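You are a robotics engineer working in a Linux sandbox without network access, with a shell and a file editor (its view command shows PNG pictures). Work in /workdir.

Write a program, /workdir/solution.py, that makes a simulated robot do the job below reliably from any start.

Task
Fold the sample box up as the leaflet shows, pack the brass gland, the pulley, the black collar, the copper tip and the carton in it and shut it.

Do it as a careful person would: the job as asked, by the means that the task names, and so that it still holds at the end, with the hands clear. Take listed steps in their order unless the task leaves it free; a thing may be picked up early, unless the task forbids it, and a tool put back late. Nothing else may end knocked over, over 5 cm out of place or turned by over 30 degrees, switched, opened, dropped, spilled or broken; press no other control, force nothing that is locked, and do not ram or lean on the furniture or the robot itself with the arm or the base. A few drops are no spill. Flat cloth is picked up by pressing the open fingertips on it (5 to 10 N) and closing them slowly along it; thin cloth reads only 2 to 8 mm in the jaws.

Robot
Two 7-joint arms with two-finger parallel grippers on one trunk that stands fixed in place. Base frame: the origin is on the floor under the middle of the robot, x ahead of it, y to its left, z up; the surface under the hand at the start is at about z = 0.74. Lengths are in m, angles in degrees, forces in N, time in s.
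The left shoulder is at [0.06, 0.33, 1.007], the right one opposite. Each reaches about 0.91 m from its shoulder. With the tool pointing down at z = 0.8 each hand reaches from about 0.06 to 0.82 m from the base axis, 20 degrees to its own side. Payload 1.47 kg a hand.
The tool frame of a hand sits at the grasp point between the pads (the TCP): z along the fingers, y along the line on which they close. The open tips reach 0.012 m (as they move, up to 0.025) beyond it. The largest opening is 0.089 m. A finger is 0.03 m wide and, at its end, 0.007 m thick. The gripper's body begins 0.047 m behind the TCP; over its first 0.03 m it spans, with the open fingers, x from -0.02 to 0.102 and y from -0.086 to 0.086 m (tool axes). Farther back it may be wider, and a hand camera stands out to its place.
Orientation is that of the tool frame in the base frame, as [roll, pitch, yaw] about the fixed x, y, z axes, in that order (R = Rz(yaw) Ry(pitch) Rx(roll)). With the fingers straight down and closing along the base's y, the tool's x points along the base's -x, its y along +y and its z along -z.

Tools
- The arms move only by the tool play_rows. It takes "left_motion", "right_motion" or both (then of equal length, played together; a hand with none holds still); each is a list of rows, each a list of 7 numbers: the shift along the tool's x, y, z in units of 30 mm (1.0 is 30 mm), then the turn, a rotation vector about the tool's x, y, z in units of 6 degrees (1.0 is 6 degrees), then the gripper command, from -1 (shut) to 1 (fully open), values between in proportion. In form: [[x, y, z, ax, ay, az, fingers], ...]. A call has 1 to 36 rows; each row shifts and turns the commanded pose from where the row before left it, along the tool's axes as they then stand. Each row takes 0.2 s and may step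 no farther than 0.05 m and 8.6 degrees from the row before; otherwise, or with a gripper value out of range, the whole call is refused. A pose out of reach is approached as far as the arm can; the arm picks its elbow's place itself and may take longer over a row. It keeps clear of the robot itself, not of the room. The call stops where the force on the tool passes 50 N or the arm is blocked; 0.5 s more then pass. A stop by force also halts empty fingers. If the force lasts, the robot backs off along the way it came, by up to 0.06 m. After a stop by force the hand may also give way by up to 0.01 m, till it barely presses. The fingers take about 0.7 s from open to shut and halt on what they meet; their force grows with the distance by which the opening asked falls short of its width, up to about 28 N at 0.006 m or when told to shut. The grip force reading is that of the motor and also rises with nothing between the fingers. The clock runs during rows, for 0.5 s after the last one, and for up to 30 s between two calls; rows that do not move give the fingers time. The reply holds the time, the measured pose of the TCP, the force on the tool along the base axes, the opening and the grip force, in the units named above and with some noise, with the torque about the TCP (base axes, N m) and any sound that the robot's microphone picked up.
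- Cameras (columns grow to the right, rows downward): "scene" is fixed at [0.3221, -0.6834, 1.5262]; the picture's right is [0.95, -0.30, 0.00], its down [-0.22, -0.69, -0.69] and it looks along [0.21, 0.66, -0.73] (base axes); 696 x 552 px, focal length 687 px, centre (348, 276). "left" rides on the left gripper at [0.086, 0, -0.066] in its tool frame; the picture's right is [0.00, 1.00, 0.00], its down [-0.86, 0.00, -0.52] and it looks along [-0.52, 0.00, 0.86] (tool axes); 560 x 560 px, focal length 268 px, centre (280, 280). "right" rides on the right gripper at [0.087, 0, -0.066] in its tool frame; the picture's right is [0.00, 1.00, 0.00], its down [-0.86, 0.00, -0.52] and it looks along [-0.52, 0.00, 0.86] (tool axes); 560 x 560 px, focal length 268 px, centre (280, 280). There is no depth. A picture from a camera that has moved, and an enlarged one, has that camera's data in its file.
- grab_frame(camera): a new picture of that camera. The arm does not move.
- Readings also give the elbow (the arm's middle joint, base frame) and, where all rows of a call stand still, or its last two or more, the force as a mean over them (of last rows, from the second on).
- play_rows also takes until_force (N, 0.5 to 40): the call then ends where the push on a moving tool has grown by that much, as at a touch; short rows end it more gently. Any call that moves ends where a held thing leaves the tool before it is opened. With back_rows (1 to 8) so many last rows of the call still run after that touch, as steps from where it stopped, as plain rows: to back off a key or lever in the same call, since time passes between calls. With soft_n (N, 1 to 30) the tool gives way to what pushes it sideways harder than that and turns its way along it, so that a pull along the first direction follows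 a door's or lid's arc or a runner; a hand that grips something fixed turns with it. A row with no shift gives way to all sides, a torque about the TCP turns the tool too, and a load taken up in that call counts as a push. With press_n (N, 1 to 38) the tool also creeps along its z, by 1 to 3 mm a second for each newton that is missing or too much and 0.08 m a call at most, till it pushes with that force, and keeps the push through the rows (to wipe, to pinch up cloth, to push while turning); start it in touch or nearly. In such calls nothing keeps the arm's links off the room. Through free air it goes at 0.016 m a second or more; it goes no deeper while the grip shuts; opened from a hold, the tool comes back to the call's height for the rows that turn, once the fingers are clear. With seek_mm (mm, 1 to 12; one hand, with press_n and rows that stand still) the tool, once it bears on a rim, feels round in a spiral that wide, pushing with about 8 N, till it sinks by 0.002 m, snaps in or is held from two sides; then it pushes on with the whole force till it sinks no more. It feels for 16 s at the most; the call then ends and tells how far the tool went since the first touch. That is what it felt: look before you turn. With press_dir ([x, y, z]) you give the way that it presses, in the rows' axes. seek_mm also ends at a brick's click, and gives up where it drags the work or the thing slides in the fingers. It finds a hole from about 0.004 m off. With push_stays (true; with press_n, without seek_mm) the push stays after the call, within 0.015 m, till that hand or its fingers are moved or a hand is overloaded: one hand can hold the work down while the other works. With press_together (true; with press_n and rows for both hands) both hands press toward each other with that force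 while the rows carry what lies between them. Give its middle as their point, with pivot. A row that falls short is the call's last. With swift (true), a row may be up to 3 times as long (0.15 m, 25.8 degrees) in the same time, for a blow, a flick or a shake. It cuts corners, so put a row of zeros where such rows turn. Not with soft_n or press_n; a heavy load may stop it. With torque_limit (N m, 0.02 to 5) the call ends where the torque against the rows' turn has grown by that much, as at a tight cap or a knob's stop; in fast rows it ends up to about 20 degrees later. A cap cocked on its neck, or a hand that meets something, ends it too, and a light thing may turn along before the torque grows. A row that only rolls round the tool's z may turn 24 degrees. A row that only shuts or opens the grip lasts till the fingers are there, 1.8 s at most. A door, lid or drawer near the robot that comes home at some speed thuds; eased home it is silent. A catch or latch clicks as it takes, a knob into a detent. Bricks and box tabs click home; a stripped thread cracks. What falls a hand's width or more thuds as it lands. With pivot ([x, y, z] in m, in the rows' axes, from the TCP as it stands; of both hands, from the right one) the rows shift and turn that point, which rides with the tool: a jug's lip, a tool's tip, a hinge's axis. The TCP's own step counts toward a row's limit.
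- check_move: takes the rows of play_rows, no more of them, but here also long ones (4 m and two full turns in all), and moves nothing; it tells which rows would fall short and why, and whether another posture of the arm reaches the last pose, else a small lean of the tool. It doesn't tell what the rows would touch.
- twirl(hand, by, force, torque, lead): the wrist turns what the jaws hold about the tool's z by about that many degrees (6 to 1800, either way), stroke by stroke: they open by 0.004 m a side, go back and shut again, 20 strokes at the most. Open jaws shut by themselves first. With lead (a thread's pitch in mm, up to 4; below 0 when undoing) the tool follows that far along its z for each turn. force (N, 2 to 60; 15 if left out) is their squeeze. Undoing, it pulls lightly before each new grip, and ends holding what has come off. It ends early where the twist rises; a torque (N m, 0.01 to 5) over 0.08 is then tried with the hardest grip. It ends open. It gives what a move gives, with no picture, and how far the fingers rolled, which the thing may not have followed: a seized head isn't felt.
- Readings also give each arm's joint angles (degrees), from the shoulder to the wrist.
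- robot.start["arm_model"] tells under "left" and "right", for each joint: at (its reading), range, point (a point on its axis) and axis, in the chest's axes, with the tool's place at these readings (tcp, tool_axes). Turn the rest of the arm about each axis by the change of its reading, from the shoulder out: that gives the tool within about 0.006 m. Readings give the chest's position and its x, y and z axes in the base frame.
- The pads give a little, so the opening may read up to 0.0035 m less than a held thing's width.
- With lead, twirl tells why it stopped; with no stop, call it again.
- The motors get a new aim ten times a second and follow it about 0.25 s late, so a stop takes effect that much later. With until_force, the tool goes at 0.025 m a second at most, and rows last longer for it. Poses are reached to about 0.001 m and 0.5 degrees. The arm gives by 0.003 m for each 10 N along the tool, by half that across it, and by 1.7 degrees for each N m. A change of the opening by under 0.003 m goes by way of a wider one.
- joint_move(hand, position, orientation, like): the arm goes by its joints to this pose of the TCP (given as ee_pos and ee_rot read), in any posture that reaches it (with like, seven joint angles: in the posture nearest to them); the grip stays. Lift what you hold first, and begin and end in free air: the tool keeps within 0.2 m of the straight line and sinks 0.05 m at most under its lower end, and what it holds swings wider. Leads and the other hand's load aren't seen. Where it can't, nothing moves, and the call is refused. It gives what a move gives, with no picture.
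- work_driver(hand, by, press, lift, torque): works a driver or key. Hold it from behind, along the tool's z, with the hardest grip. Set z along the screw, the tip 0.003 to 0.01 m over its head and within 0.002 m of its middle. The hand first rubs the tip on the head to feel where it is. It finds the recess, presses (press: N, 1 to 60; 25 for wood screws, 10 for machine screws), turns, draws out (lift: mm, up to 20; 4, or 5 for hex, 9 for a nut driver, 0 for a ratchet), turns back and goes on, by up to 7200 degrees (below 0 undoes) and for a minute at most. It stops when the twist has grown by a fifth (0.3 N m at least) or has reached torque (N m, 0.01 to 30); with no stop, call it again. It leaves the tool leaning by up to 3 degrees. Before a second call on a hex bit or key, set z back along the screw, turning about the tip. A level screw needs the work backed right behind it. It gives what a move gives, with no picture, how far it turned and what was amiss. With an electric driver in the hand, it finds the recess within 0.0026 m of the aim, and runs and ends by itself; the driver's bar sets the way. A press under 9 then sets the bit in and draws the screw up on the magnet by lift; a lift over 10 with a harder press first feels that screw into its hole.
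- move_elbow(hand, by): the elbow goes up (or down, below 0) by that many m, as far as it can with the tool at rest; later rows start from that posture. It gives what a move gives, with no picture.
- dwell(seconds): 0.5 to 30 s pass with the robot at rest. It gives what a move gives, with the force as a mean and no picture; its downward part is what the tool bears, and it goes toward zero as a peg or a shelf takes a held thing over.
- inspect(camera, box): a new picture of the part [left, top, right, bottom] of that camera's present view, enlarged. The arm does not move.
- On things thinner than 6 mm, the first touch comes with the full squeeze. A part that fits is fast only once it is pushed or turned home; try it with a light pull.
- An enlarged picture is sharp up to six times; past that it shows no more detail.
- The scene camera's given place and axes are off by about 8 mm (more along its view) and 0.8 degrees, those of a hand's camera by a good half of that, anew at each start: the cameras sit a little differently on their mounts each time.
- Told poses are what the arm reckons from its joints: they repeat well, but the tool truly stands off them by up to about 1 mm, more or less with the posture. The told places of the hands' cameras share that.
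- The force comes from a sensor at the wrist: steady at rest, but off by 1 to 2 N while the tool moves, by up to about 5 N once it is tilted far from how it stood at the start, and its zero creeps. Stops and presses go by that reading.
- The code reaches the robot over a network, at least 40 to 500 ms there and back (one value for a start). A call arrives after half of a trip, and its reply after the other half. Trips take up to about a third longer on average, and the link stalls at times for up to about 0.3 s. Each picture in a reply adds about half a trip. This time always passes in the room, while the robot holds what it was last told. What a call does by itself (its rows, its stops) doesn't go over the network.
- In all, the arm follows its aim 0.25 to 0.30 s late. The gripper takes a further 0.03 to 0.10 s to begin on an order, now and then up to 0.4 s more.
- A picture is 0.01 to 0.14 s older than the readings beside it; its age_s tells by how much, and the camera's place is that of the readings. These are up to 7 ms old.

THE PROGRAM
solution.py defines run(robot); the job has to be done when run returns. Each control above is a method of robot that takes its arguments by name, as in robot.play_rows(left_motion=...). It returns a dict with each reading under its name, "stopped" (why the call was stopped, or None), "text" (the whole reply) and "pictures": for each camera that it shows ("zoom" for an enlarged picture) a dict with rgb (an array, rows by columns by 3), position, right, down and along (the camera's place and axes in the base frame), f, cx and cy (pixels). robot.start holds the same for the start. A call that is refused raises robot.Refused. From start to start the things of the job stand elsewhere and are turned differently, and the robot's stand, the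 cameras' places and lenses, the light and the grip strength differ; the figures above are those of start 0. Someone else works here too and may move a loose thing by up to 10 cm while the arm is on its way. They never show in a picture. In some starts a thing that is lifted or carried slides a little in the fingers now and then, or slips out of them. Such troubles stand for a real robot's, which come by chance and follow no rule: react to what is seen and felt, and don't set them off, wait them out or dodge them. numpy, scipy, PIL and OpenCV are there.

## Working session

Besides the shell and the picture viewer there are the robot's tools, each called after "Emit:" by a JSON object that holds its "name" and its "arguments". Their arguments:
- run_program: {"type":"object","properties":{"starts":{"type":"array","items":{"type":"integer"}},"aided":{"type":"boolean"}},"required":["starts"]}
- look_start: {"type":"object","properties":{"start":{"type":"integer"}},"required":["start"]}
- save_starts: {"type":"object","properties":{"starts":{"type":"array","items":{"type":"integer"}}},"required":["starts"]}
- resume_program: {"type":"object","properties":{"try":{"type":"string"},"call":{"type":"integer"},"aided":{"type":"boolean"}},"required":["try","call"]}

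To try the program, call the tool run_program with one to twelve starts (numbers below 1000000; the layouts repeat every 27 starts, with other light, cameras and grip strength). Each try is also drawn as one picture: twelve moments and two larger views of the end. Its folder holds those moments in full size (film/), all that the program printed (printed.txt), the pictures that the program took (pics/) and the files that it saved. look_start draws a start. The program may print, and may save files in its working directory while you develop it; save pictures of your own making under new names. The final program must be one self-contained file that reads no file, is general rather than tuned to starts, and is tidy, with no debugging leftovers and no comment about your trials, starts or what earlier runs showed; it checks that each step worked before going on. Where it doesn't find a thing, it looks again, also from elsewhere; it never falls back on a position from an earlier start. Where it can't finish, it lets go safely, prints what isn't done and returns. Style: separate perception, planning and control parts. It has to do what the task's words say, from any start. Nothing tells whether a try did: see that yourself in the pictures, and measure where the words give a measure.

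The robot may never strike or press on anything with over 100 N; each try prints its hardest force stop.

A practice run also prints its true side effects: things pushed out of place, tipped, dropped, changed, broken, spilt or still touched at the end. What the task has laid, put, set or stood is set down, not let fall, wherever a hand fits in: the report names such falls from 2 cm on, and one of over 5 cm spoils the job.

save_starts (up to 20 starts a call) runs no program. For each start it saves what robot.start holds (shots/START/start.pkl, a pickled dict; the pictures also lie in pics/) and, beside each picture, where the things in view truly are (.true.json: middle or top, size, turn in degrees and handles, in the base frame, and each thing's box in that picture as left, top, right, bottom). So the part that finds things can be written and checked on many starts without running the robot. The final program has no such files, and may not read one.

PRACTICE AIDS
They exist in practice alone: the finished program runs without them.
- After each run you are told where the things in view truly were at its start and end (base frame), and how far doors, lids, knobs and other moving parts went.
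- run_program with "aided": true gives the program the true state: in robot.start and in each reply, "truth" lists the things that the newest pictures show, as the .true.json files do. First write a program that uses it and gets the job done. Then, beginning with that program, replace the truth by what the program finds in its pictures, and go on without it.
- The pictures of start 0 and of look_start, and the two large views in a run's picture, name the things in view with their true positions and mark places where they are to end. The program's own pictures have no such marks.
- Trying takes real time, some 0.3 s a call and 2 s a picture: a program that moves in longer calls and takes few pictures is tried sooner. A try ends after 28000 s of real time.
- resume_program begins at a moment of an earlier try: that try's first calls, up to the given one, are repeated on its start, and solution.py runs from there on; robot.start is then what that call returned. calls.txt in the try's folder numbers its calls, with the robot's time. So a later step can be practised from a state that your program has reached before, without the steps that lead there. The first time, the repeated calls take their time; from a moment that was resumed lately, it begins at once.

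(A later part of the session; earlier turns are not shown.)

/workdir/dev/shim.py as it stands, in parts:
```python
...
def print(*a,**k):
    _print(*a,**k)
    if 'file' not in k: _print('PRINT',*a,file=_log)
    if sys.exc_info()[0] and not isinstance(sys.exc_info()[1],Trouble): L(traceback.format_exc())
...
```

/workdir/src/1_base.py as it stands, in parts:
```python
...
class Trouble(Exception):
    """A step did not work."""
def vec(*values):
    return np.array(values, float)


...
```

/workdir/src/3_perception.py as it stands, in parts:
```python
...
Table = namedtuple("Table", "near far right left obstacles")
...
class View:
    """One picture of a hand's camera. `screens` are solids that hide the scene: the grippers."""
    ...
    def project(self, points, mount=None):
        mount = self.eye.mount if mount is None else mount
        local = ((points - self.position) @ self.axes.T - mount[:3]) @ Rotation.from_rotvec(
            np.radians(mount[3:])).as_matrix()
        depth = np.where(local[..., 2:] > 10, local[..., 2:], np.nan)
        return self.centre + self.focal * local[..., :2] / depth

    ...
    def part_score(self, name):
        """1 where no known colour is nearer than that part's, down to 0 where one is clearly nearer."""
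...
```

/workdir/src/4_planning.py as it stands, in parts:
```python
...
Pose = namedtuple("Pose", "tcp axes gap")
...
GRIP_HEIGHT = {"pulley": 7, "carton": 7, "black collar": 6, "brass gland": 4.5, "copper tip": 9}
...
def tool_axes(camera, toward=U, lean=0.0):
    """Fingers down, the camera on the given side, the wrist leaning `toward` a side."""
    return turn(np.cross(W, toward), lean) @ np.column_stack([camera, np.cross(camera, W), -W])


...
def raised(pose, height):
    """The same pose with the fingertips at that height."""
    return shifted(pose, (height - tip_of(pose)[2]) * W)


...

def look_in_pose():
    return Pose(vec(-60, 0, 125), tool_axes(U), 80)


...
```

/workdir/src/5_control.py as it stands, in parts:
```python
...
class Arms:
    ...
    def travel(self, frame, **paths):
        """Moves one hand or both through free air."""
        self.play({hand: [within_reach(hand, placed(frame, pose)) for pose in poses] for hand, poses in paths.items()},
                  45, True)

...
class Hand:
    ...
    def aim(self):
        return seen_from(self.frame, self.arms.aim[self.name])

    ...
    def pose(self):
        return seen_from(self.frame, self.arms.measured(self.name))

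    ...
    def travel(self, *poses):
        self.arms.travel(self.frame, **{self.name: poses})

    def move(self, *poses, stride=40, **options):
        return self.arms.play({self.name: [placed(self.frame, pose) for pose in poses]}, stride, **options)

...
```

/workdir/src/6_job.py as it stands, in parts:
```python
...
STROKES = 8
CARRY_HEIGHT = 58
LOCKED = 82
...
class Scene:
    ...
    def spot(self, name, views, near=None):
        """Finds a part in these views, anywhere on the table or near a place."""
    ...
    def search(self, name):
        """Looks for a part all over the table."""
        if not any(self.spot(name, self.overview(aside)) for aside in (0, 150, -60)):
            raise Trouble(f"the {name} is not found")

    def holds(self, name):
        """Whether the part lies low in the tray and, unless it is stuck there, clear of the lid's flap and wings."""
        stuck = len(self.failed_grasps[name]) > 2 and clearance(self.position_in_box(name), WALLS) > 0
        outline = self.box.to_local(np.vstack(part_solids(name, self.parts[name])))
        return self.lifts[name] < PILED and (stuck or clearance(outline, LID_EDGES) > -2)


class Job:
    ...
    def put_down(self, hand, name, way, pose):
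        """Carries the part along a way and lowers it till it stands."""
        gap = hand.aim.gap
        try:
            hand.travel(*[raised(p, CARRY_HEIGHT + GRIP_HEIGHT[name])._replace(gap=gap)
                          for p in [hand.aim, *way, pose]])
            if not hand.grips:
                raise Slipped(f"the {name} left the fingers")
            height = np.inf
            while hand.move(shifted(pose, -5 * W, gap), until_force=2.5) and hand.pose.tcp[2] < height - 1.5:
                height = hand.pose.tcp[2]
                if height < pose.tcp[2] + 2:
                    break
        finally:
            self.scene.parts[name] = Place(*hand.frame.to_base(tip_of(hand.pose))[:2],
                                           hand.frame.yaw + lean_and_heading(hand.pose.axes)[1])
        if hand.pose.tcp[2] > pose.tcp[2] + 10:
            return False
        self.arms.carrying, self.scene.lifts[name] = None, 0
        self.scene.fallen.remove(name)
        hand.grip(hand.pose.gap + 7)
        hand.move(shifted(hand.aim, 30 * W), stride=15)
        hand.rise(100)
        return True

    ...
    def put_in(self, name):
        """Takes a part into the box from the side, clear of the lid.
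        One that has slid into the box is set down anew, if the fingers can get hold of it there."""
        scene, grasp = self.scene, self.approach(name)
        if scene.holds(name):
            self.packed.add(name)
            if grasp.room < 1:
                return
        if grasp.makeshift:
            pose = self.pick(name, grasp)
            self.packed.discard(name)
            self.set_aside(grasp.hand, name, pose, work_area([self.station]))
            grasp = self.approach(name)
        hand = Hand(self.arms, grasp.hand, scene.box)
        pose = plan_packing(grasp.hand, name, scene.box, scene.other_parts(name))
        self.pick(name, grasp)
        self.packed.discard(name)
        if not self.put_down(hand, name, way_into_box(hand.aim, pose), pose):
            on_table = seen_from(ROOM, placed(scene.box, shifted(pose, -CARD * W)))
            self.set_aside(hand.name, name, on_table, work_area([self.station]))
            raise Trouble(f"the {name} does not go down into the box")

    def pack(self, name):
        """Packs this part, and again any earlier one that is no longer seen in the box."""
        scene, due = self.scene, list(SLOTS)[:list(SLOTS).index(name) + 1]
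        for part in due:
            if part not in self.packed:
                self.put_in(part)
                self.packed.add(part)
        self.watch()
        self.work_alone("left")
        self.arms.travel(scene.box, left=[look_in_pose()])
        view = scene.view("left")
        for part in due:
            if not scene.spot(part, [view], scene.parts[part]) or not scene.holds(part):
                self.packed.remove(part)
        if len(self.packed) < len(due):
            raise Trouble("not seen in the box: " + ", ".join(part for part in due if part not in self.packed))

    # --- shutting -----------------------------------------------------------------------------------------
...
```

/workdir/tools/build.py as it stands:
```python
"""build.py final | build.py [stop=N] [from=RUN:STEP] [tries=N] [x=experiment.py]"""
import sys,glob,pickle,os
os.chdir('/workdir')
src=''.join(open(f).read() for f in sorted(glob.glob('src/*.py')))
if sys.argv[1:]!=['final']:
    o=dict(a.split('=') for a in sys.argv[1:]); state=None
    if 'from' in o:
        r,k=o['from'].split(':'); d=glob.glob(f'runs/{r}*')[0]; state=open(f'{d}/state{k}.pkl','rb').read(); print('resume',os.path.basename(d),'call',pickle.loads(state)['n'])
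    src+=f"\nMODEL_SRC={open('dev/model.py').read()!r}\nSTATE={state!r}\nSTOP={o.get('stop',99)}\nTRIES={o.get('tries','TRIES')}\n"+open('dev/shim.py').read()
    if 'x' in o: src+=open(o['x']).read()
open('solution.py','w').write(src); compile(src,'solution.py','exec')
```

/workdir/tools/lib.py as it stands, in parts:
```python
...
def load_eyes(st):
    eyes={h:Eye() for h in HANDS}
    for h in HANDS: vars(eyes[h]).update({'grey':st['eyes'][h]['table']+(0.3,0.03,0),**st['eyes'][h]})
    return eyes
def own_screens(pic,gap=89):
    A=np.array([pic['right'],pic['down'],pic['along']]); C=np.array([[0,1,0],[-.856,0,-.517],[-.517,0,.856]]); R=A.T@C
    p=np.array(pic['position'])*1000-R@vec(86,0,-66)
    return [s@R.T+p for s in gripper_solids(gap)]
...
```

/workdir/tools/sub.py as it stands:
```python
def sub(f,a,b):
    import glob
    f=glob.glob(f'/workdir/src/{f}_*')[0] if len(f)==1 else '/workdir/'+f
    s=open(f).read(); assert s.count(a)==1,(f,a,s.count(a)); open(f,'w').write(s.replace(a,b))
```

```bash
cd /workdir; uptime; nproc; ls -l --time-style=full-iso runs/11[1-4]_start*/{solution.py,state19.pkl,film.png} | awk '{print $7,$9}' | cut -c1-8,19-; grep -v "^[0-9]* [0-9]*s L([-0-9,]*)g[0-9.]* R" runs/114_start6/log.txt | cut -c1-170 | head -110
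```

```text
 12:46:46 up 18:00,  0 users,  load average: 0.00, 0.02, 0.00
2
00:00:00 runs/111_start14/film.png
10:31:57 runs/111_start14/solution.py
10:46:45 runs/111_start14/state19.pkl
00:00:00 runs/111_start20/film.png
10:31:56 runs/111_start20/solution.py
00:00:00 runs/111_start26/film.png
10:31:57 runs/111_start26/solution.py
00:00:00 runs/111_start6/film.png
10:31:57 runs/111_start6/solution.py
00:00:00 runs/112_start20/film.png
11:13:27 runs/112_start20/solution.py
11:25:49 runs/112_start20/state19.pkl
00:00:00 runs/113_start26/film.png
11:28:18 runs/113_start26/solution.py
11:52:51 runs/113_start26/state19.pkl
00:00:00 runs/114_start6/film.png
11:59:18 runs/114_start6/solution.py
12:41:10 runs/114_start6/state19.pkl
486 901s L(-114,328,179)g60.0   rs=89 rfe=90 rbe=91 wt=82 iw=97 fw=89 bw=25 lfe=90 lbe=91 box(-1,-1;1.2)  
487 902s R(-0,-64,150)g40.1   rlw=90 box(-1,-1;1.2)  
   FIT True a [0.76] [446.1  69.3  -1.2] {'back wall': 24, 'left wing': 82, 'right wing': 89, 'flap': 50}  box(-1,-1;1.0)
## 18 pack the copper tip (resume at call 491)
492 915s L(-113,328,178)g60.0    box(-1,-1;1.2)  
493 916s R(45,-115,168)g85.9    box(-1,-1;1.2)  
494 922s R(-2,-64,75)g53.3    box(-1,-1;1.2)  
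   SPOT copper tip False False  n430 a0.76
   SPOT copper tip True [405.8 -35.    0. ]  n17 a0.54 err [ 1.8 -1.   0. ] tilt 0
506 942s L(-113,328,179)g62.9 J[-53,-43,34,152,25,68,-36]    box(-1,-1;1.0)  
507 943s R(-99,-297,327)g88.3    box(-1,-1;1.0)  
508 947s R(-38,-113,74)g52.1 J[-11,12,52,131,-14,42,-40]    box(-1,-1;1.2)  
509 948s R(-38,-113,200)g52.1    box(-1,-1;1.2)  
510 952s R(82,-369,318)g58.8    box(-1,-1;1.2)  
511 952s move_elbow right [-37.8, -4.3, 39.6, 102.2, 3.0, 81.4, 1.3] 
512 954s joint_move right [2.2, -3.3, 1.4, 102.2, 0.2, 81.2, 3.6] 
513 958s R(-39,-113,76)g52.1 J[22,8,17,131,-4,42,-48]    box(-1,-1;1.2)  
   SPOT copper tip False False  n17 a0.54
516 963s L(101,158,327)g88.3 J[-53,13,74,93,-13,84,22] R(111,-293,327)g88.8    box(-1,-1;1.2)  
522 971s L(-109,153,327)g88.3 J[-84,59,139,126,-36,102,-117] R(-100,-297,327)g88.8    box(-1,-1;1.0)  
   SPOT copper tip True [405.9 -35.2   0. ]  n16 a0.52 err [ 1.9 -1.2  0. ] tilt 0
525 975s R(-39,-114,54)g52.1    box(-1,-1;1.2)  
526 977s R(-38,-114,12)g52.1    box(-1,-1;1.2)  
527 979s R(-38,-114,9)g28.1    box(-1,-1;1.2)  
528 980s R(-38,-114,9)g28.1    box(-1,-1;1.2)  
529 981s R(-38,-114,9)g28.1    box(-1,-1;1.2)  
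530 982s R(-38,-114,67)g28.1    box(-1,-1;1.2) held[ 9.8 -0.  -5.4] t0 
531 983s R(-13,-182,64)g28.1    box(-1,-1;1.2) held[ 9.5 -0.6 -5.4] t0 
532 986s R(-12,-181,9)g28.1 F(-0,-1,2) touch   box(-1,-1;1.2) held[ 9.5  0.1 -5.8] t0 
533 988s R(-12,-182,10)g35.3    box(-1,-1;1.2)  
534 989s R(-12,-182,40)g35.3    box(-1,-1;1.2)  
535 990s R(-13,-181,100)g35.3    box(-1,-1;1.2)  
536 996s L(-113,328,179)g62.4    box(-1,-1;1.2)  
537 997s R(-12,-182,150)g35.3    box(-1,-1;1.2)  
538 1000s R(-13,-181,75)g52.1    box(-1,-1;1.2)  
   SPOT copper tip True [ 432.7 -101.     0. ]  n48 a0.90 err [2.7 1.  0. ] tilt 0
540 1002s R(-12,-181,149)g52.1    box(-1,-1;1.2)  
541 1003s R(-10,-171,75)g52.1    box(-1,-1;1.2)  
   SPOT copper tip True [ 432.7 -101.     0. ]  n49 a0.94 err [2.7 1.  0. ] tilt 0
543 1005s R(-10,-170,55)g52.1    box(-1,-1;1.2)  
544 1007s R(-10,-170,11)g52.1    box(-1,-1;1.2)  
545 1009s R(-10,-170,8)g27.6    box(-1,-1;1.2)  
546 1010s R(-10,-170,8)g27.6    box(-1,-1;1.2)  
547 1011s R(-10,-170,67)g27.6    box(-1,-1;1.2) held[-3.7 -0.6 -6. ] t0 
548 1015s R(-14,66,67)g27.6    box(-1,-1;1.2) held[-3.  -0.6 -7.1] t0 
549 1018s R(-13,66,11)g27.6 touch   box(-1,-1;1.2) held[-2.9 -0.6 -6.9] t0 
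550 1019s R(-14,66,11)g34.8    box(-1,-1;1.2)  
551 1021s R(-13,66,42)g34.8    box(-1,-1;1.2)  
552 1022s R(-14,67,100)g34.8    box(-1,-1;1.2)  
   FIT True a [0.69, 0.69] [446.   70.1  -1.3] {'back wall': 23, 'left wing': 78, 'right wing': 89, 'flap': 54}  box(-1,-2;1.2)
557 1034s R(-96,-473,179)g60.0 J[-7,-36,-6,153,-4,63,-11]    box(-1,-2;1.3)  
558 1035s L(45,115,167)g87.6    box(-1,-2;1.3)  
559 1039s L(-60,0,110)g81.6    box(-1,-2;1.2)  
   SPOT pulley True [438.9  96.    0. ]  n51 a0.80 err [0.9 0.  0. ] tilt 180
   SPOT carton True [468.3  29.2 165.5]  n65 a0.90 err [ 0.3  1.2 -0.5] tilt 0
   SPOT black collar True [484.1  86.8   0. ]  n62 a0.98 err [ 1.1 -0.2  0. ] tilt 0
   SPOT brass gland True [420.7  39.8  14.5]  n39 a0.79 err [1.7 1.8 1.5] tilt 0
   SPOT copper tip False False  n39 a0.79
PRINT pack the copper tip: not seen in the box: copper tip
561 1040s L(-60,-0,150)g81.6    box(-1,-2;1.2)  
562 1041s R(-95,-472,179)g60.0    box(-1,-2;1.2)  
   FIT True a [0.66, 0.66] [446.   70.1  -1.4] {'back wall': 23, 'left wing': 79, 'right wing': 89, 'flap': 53}  box(-1,-2;1.2)
568 1051s L(45,130,200)g87.6    box(-1,-2;1.2)  
569 1055s L(68,232,319)g59.5    box(-1,-2;1.4)  
570 1056s move_elbow left [-115.3, 6.9, 122.5, 102.3, -5.6, 81.5, 8.4] 
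571 1059s joint_move left [6.5, -3.5, -2.8, 102.3, -0.1, 81.4, 3.8] 
572 1063s R(-96,-472,180)g60.0 J[-8,-36,-6,153,-4,63,-10]    box(-1,-2;1.4)  
573 1064s L(68,233,319)g59.5 J[6,-4,-3,102,0,81,4]    box(-1,-2;1.4)  
574 1068s L(-12,64,76)g39.6    box(-1,-2;1.4)  
   SPOT copper tip True [434.8 132.9   0. ]  n17 a0.25 err [ 0.8 -0.1  0. ] tilt 0
576 1070s L(-12,65,150)g39.6    box(-1,-2;1.4)  
577 1071s L(-13,62,75)g39.6    box(-1,-2;1.4)  
   SPOT copper tip True [435.1 134.5   0. ]  n16 a0.38 err [1.1 1.5 0. ] tilt 0
   FIT True a [0.75] [446.3  69.   -1.1] {'back wall': 24, 'left wing': 82, 'right wing': 88, 'flap': 50}  box(-1,-1;1.0)
583 1083s R(-97,-471,180)g60.0 J[-10,-35,-4,152,-3,63,-12]    box(-1,-1;1.1)  
584 1084s L(45,116,166)g85.7    box(-1,-1;1.1)  
585 1087s L(-60,-0,109)g82.3    box(-1,-1;1.0)  
   SPOT pulley True [439.1  95.9   0. ]  n55 a0.83 err [ 1.1 -0.1  0. ] tilt 180
   SPOT carton True [468.7  28.3 165.4]  n65 a0.88 err [ 0.7  0.3 -0.6] tilt 0
   SPOT black collar True [484.7  86.5  -0. ]  n61 a0.97 err [ 1.7 -0.5 -0. ] tilt 0
   SPOT brass gland True [420.8  38.9  14.4]  n40 a0.78 err [1.8 0.9 1.4] tilt 0
   SPOT copper tip False False  n40 a0.78
PRINT pack the copper tip: not seen in the box: copper tip
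587 1089s L(-60,0,149)g82.3    box(-1,-1;1.0)  
588 1090s R(-96,-471,180)g60.0    box(-1,-1;1.0)  
   FIT True a [0.74] [446.1  69.1  -1.1] {'back wall': 24, 'left wing': 82, 'right wing': 89, 'flap': 49}  box(-1,-1;0.9)
593 1100s R(-97,-472,179)g60.0 J[-11,-36,-3,153,-2,62,-13]    box(-1,-1;1.1)  
594 1101s L(46,115,166)g85.7    box(-1,-1;1.1)  
595 1107s L(-12,64,76)g41.5    box(-1,-1;1.1)  
   SPOT copper tip True [435.1 134.5   0. ]  n11 a0.23 err [1.1 1.5 0. ] tilt 0
   FIT True a [0.74] [446.1  69.   -1.1] {'back wall': 24, 'left wing': 82, 'right wing': 88, 'flap': 50}  box(-1,-1;0.9)
601 1119s R(-97,-471,178)g60.0 J[-13,-36,-1,153,-1,62,-13]    box(-1,-1;1.1)  
602 1120s L(45,116,165)g85.7    box(-1,-1;1.1)  
603 1123s L(-61,-0,110)g82.3    box(-1,-1;0.9)  
   SPOT pulley True [439.3  95.6   0. ]  n48 a0.76 err [ 1.3 -0.4  0. ] tilt 180
   SPOT carton True [468.8  28.1 165.5]  n62 a0.90 err [ 0.8  0.1 -0.5] tilt 0
   SPOT black collar True [484.8  86.3   0. ]  n60 a0.98 err [ 1.8 -0.7  0. ] tilt 0
   SPOT brass gland True [420.7  38.7  13.4]  n40 a0.83 err [1.7 0.7 0.4] tilt 0
   SPOT copper tip False False  n40 a0.83
PRINT pack the copper tip: not seen in the box: copper tip
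605 1125s L(-60,-0,150)g82.3    box(-1,-1;0.9)  
606 1126s R(-97,-471,179)g60.0    box(-1,-1;0.9)  
   FIT True a [0.73] [446.3  69.3  -1.2] {'back wall': 24, 'left wing': 82, 'right wing': 88, 'flap': 50}  box(-1,-1;1.0)
611 1136s R(-97,-472,178)g60.0 J[-14,-36,0,153,0,62,-15]    box(-1,-1;1.2)  
612 1137s L(45,114,166)g85.7    box(-1,-1;1.2)  
613 1143s L(-13,65,74)g41.5    box(-1,-1;1.2)  
   SPOT copper tip True [435.1 134.5   0. ]  n13 a0.23 err [1.1 1.5 0. ] tilt 0
   FIT True a [0.74] [446.   69.   -1.1] {'back wall': 24, 'left wing': 82, 'right wing': 88, 'flap': 50}  box(-1,-1;0.9)
619 1154s R(-97,-470,179)g60.0 J[-16,-36,2,153,1,62,-15]    box(-1,-1;1.1)  
620 1156s L(46,116,167)g85.7    box(-1,-1;1.1)  
```

```bash
cd /workdir && python3 - <<'EOF'
import re,glob,numpy as np
D=[]
for f in sorted(glob.glob('runs/*/log.txt')):
    if int(f[5:8])<85: continue
    prev=None
    for l in open(f):
        m=re.search(r'held\[ *(\S+) +(\S+) +(\S+) *\] t(\d+)',l)
        if not m: prev=None if not l.startswith('   ') else prev; continue
        h=np.array([float(x) for x in m.groups()[:3]])
        if prev is None: prev=h
        elif 'touch' not in l and 'LEFT' not in l: D.append((round(h[2]-prev[2],1),round(h[0]-prev[0],1),int(m[4]),f[5:-8],l.split()[0]))
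print(len(D)); print(sorted(D)[-12:]); print(sorted(D)[:3])
EOF
ls runs/114_start6/pics | head -70 | tr '\n' ' '
```

```text
368
[(np.float64(29.9), np.float64(161.5), 0, '100_start45', '78'), (np.float64(30.1), np.float64(-61.3), 104, '096_start29', '42'), (np.float64(30.1), np.float64(-40.5), 104, '100_start56', '62'), (np.float64(30.3), np.float64(-38.8), 0, '096_start29', '32'), (np.float64(30.3), np.float64(134.0), 0, '088_start14', '21'), (np.float64(30.4), np.float64(40.0), 0, '098_start43', '21'), (np.float64(30.5), np.float64(127.7), 0, '097_start36', '464'), (np.float64(31.3), np.float64(73.5), 0, '100_start71', '466'), (np.float64(32.4), np.float64(314.6), 0, '100_start71', '429'), (np.float64(57.6), np.float64(-0.1), 1, '096_start33', '29'), (np.float64(88.2), np.float64(-0.3), 0, '110_start24', '404'), (np.float64(116.4), np.float64(221.8), 0, '110_start24', '405')]
[(np.float64(-176.7), np.float64(303.4), 90, '096_start33', '32'), (np.float64(-30.9), np.float64(-39.6), 0, '097_start40', '429'), (np.float64(-29.7), np.float64(-51.3), 0, '096_start30', '357')]
543_left.json 543_left.png 544_right.json 544_right.png 548_right.json 548_right.png 551_left.json 551_left.png 552_right.json 552_right.png 554_left.json 554_left.png 555_right.json 555_right.png 557_left.json 557_left.png 558_right.json 558_right.png 568_right.json 568_right.png 571_left.json 571_left.png 572_right.json 572_right.png 574_left.json 574_left.png 575_right.json 575_right.png 577_left.json 577_left.png 578_right.json 578_right.png 594_right.json 594_right.png 597_right.json 597_right.png 610_left.json 610_left.png 611_right.json 611_right.png 615_left.json 615_left.png 620_left.json 620_left.png 621_right.json 621_right.png 631_left.json 631_left.png 634_left.json 634_left.png 637_left.json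 637_left.png 638_right.json 638_right.png 642_left.json 642_left.png 647_left.json 647_left.png 648_right.json 648_right.png 653_left.json 653_left.png 656_left.json 656_left.png 657_right.json 657_right.png 661_left.json 661_left.png 666_left.json 666_left.png 
```

```bash
cd /workdir && python3 - <<'EOF'
import re,glob,numpy as np
D=[]
for f in sorted(glob.glob('runs/*/log.txt')):
    if int(f[5:8])<85: continue
    prev=None
    for l in open(f):
        m=re.search(r'held\[ *(\S+) +(\S+) +(\S+) *\] t(\d+)',l)
        if not m: prev=None if not l.startswith('   ') else prev; continue
        h=np.array([float(x) for x in m.groups()[:3]])
        if prev is None: prev=h
        elif 'touch' not in l and 'LEFT' not in l: D.append(round(float(h[2]-prev[2]),1))
D=np.array(D); print(np.histogram(D,[-200,-5,-1,1,2,3,4,5,6,8,10,15,20,200])[0])
EOF
cat > /tmp/t2.py <<'EOF'
exec(open('/workdir/tools/lib.py').read())
from PIL import Image
st=pickle.load(open('/workdir/runs/114_start6/state19.pkl','rb')); eyes=load_eyes(st); table=Table(*st['table'])
def load(n,gap):
    j=json.load(open(f'/workdir/runs/114_start6/pics/{n}.json')); return j
print(load('611_right',0).keys())
for n in ('610_left','615_left','568_right'):
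    print(n,load(n,0))
EOF
python3 /tmp/t2.py | cut -c1-400
```

```text
[  6   1 331   5   2   0   0   1   0   0   0   0  22]
dict_keys(['position', 'right', 'down', 'along', 'f', 'cx', 'cy', 'age_s'])
610_left {'position': [0.4963, 0.2714, 0.9854], 'right': [0.9997, -0.0237, -0.0055], 'down': [-0.0174, -0.855, 0.5184], 'along': [-0.017, -0.5181, -0.8552], 'f': 268.2, 'cx': 280.0, 'cy': 280.0, 'age_s': 0.022}
615_left {'position': [0.4725, 0.0703, 0.9305], 'right': [-0.0205, -0.9998, -0.0055], 'down': [-0.8571, 0.0148, 0.5151], 'along': [-0.5149, 0.0152, -0.8572], 'f': 268.2, 'cx': 280.0, 'cy': 280.0, 'age_s': 0.041}
568_right {'position': [0.406, 0.0441, 0.9052], 'right': [1.0, -0.002, -0.0029], 'down': [-0.0002, -0.8547, 0.519], 'along': [-0.0035, -0.519, -0.8547], 'f': 268.2, 'cx': 280.0, 'cy': 280.0, 'age_s': 0.024}
```

```bash
cd /workdir && cat > /tmp/t2.py <<'EOF'
exec(open('/workdir/tools/lib.py').read())
from PIL import Image
st=pickle.load(open('/workdir/runs/114_start6/state19.pkl','rb')); eyes=load_eyes(st); table=Table(*st['table'])
def load(n,gap):
    j=json.load(open(f'/workdir/runs/114_start6/pics/{n}.json')); j['rgb']=np.array(Image.open(f'/workdir/runs/114_start6/pics/{n}.png').convert('RGB')); return j,View(j,eyes[n.split('_')[1]],own_screens(j,gap))
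rows=[]
for n,gap,p in (('615_left',82,(434,133,760)),('568_right',52,(404,-34,760))):
    j,v=load(n,gap); c=v.project(np.array(p,float)).astype(int); sc=v.part_score('copper tip')
    crop=lambda im:cv2.resize(im[c[1]-60:c[1]+60,c[0]-60:c[0]+60],None,fx=3,fy=3,interpolation=cv2.INTER_NEAREST)
    t=v.tint-v.eye.grey
    rows.append(np.hstack([crop(j['rgb']),crop(np.dstack([sc*255]*3).astype(np.uint8)),crop(np.clip(np.dstack([t[...,0]*300,-t[...,1]*300,t[...,0]*0]),0,255).astype(np.uint8))]))
    print(n,'card',np.round(v.eye.card-v.eye.grey,2).tolist(),'tip',np.round(np.median(t[c[1]-8:c[1]+8,c[0]-8:c[0]+8].reshape(-1,3),0),2).tolist())
Image.fromarray(np.vstack(rows)).save('/workdir/pics/tipscore.png')
EOF
python3 /tmp/t2.py
```

```text
615_left card [0.18, -0.29, 0.06] tip [0.16, -0.33, 0.45]
568_right card [0.18, -0.29, 0.03] tip [0.13, -0.24, 0.65]
```

View /workdir/pics/tipscore.png

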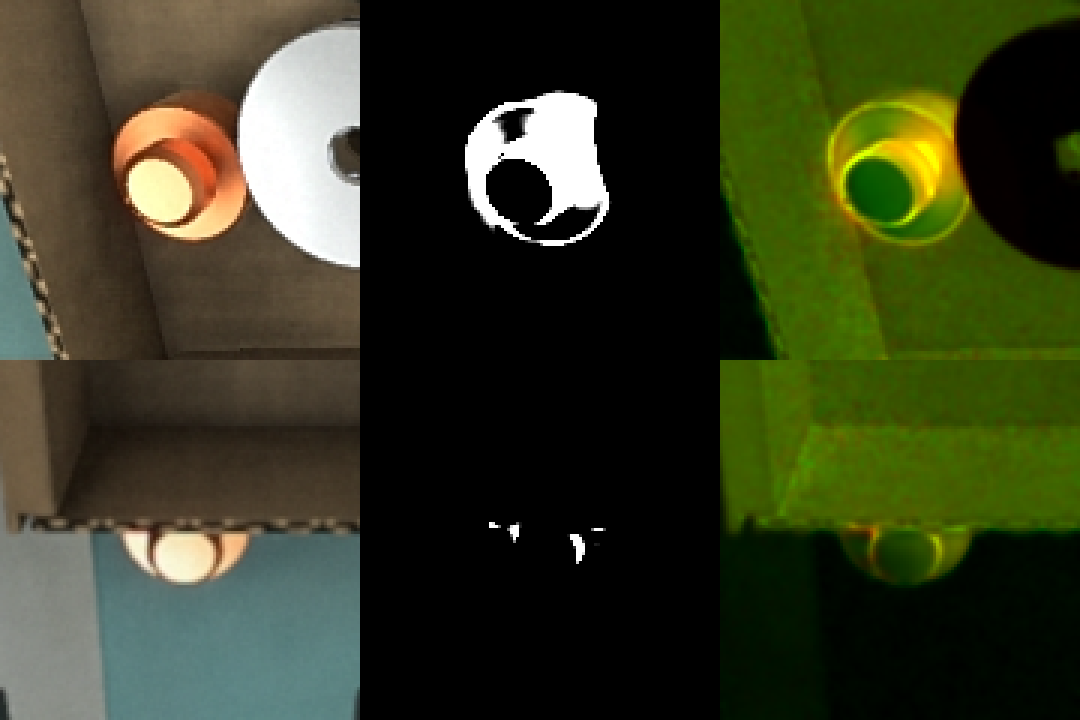

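```bash
cd /workdir && for n in "copper tip" "brass gland" pulley carton "black collar"; do echo "$n: $(cat runs/{09,10,11}*/log.txt | grep -c "SPOT $n True") true, $(cat runs/{09,10,11}*/log.txt | grep -c "SPOT $n False") false"; done; grep -h "not seen in the box\|not found\|not seen steadily" runs/{09,10,11}*/printed.txt | sort | uniq -c; grep -l "SPOT copper tip False" runs/{09,10,11}*/log.txt | tr '\n' ' '
```

```text
copper tip: 191 true, 22 false
brass gland: 394 true, 1 false
pulley: 375 true, 1 false
carton: 333 true, 0 false
black collar: 305 true, 1 false
      1 make room to fold: the brass gland is not seen steadily
      4 pack the black collar: not seen in the box: carton
      5 pack the brass gland: the brass gland is not found
      4 pack the copper tip: not seen in the box: copper tip
      9 pack the copper tip: the box is not found
      9 while taking the hands clear: the box is not found
runs/096_start33/log.txt runs/097_start40/log.txt runs/111_start26/log.txt runs/111_start6/log.txt runs/113_start26/log.txt runs/114_start6/log.txt 
```

```bash
cd /workdir && cat > /tmp/e5.py <<'EOF'
exec(open('/workdir/tools/sub.py').read())
sub('4','''def look_in_pose():
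    return Pose(vec(-60, 0, 125), tool_axes(U), 80)''','''def look_in_poses():
    return [Pose(vec(u, v, 125), tool_axes(U), 80) for u, v in ((-60, 0), (-90, 45), (-90, -45))]''')
sub('6','''        self.arms.travel(scene.box, left=[look_in_pose()])
        view = scene.view("left")
        for part in due:
            if not scene.spot(part, [view], scene.parts[part]) or not scene.holds(part):
                self.packed.remove(part)
        if len(self.packed) < len(due):
            raise Trouble("not seen in the box: " + ", ".join(part for part in due if part not in self.packed))
''','''        for pose in look_in_poses():
            self.arms.travel(scene.box, left=[pose])
            view = scene.view("left")
            due = [part for part in due if not (scene.spot(part, [view], scene.parts[part]) and scene.holds(part))]
            if not due:
                return
        self.packed -= set(due)
        raise Trouble("not seen in the box: " + ", ".join(due))
''')
sub('6','''            if grasp.room < 1:
                return
        if grasp.makeshift:
''','''            if grasp.room < -4:
                return
        if grasp.makeshift or grasp.lean:
''')
sub('6','CARRY_HEIGHT = 58','CARRY_HEIGHT = 54')
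sub('6','''        gap = hand.aim.gap
        try:
            hand.travel(*[raised(p, CARRY_HEIGHT + GRIP_HEIGHT[name])._replace(gap=gap)
                          for p in [hand.aim, *way, pose]])
''','''        gap, level = hand.aim.gap, hand.aim.tcp[2]
        way = [Pose(vec(*p.tcp[:2], level), p.axes, gap) for p in [*way, pose]]
        try:
            hand.travel(*way)
''')
sub('6','''        if hand.pose.tcp[2] > pose.tcp[2] + 10:
            return False
''','''        if hand.pose.tcp[2] > pose.tcp[2] + 10:
            hand.move(way[-1], stride=20)
            return False
''')
EOF
python3 /tmp/e5.py; grep -n "def pick" -A 52 src/6_job.py
```

```text
490:    def pick(self, name, grasp):
491-        """Lifts a part, upright or on its side. Gives the pose in which the hand would hold it on the table.
492-        The fingers are told to close only as far as a firm grip needs, so that they don't flick a slipping part."""
493-        hand, pose = Hand(self.arms, grasp.hand, ROOM), grasp.pose._replace(gap=grasp.opening)
494-        part, floor, failed = PARTS[name], self.scene.floor(name), self.scene.failed_grasps[name]
495-        failed.append(grasp.pose)
496-        hand.move(raised(pose, max(55, floor + 40)))
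497-        if hand.move(pose, until_force=4) and hand.pose.tcp[2] > pose.tcp[2] + 3:
498-            raise Trouble(f"the fingers touch something beside the {name}")
499-        width = hand.squeeze() if grasp.makeshift else hand.grip(0)
500-        if not min(part.width, part.height) - 5 < width < grasp.pose.gap + 7:
501-            raise Trouble(f"the {name} is not in the fingers")
502-        hand.grip(width - 8)
503-        failed.clear()
504-        self.arms.carrying = name
505-        self.scene.fallen.add(name)
506-        hand.move(shifted(hand.aim, (CARRY_HEIGHT - floor) * W), stride=20)
507-        return shifted(pose, -floor * W)
508-
509-    def put_down(self, hand, name, way, pose):
510-        """Carries the part along a way and lowers it till it stands."""
511-        gap, level = hand.aim.gap, hand.aim.tcp[2]
512-        way = [Pose(vec(*p.tcp[:2], level), p.axes, gap) for p in [*way, pose]]
513-        try:
514-            hand.travel(*way)
515-            if not hand.grips:
516-                raise Slipped(f"the {name} left the fingers")
517-            height = np.inf
518-            while hand.move(shifted(pose, -5 * W, gap), until_force=2.5) and hand.pose.tcp[2] < height - 1.5:
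519-                height = hand.pose.tcp[2]
520-                if height < pose.tcp[2] + 2:
521-                    break
522-        finally:
523-            self.scene.parts[name] = Place(*hand.frame.to_base(tip_of(hand.pose))[:2],
524-                                           hand.frame.yaw + lean_and_heading(hand.pose.axes)[1])
525-        if hand.pose.tcp[2] > pose.tcp[2] + 10:
526-            hand.move(way[-1], stride=20)
527-            return False
528-        self.arms.carrying, self.scene.lifts[name] = None, 0
529-        self.scene.fallen.remove(name)
530-        hand.grip(hand.pose.gap + 7)
531-        hand.move(shifted(hand.aim, 30 * W), stride=15)
532-        hand.rise(100)
533-        return True
534-
535-    def set_aside(self, hand, name, pose, area):
536-        scene, start = self.scene, tip_of(pose)[:2]
537-        spot = parking_spot(hand, start, scene.table, area, scene.other_parts(name))
538-        if not self.put_down(Hand(self.arms, hand, ROOM), name, [], shifted(pose, (*(spot - start), 0))):
539-            raise Trouble(f"something is in the way of the {name}")
540-
541-    def park(self, name, area):
542-        grasp = self.approach(name)
```

```bash
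cd /workdir && sed -i 's/^CARRY_HEIGHT = 54/CARRY_HEIGHT = 53/' src/6_job.py && python3 tools/build.py final && awk 'length>120{print FILENAME": "FNR}' solution.py; python3 -m pyflakes solution.py 2>/dev/null; python3 - <<'EOF'
import re,ast
s=open('/workdir/solution.py').read(); t=ast.parse(s)
names=[n.name for n in ast.walk(t) if isinstance(n,(ast.FunctionDef,ast.ClassDef))]+[x.id for n in t.body if isinstance(n,ast.Assign) for x in ast.walk(n.targets[0]) if isinstance(x,ast.Name)]
print([n for n in set(names) if len(re.findall(r'\b'+n+r'\b',s))<2])
import builtins
defined=set(dir(builtins))|set(names)|{a.asname or a.name for n in ast.walk(t) if isinstance(n,(ast.Import,ast.ImportFrom)) for a in n.names}|{n.id for n in ast.walk(t) if isinstance(n,ast.Name) and isinstance(n.ctx,ast.Store)}|{n.arg for n in ast.walk(t) if isinstance(n,ast.arg)}|{n.name for n in ast.walk(t) if isinstance(n,ast.ExceptHandler)}
print({n.id for n in ast.walk(t) if isinstance(n,ast.Name)}-defined)
EOF
rm -rf keep/src_v7; cp -r src keep/src_v7; cp solution.py keep/solution_v7.py
```

```text
['run']
set()
```

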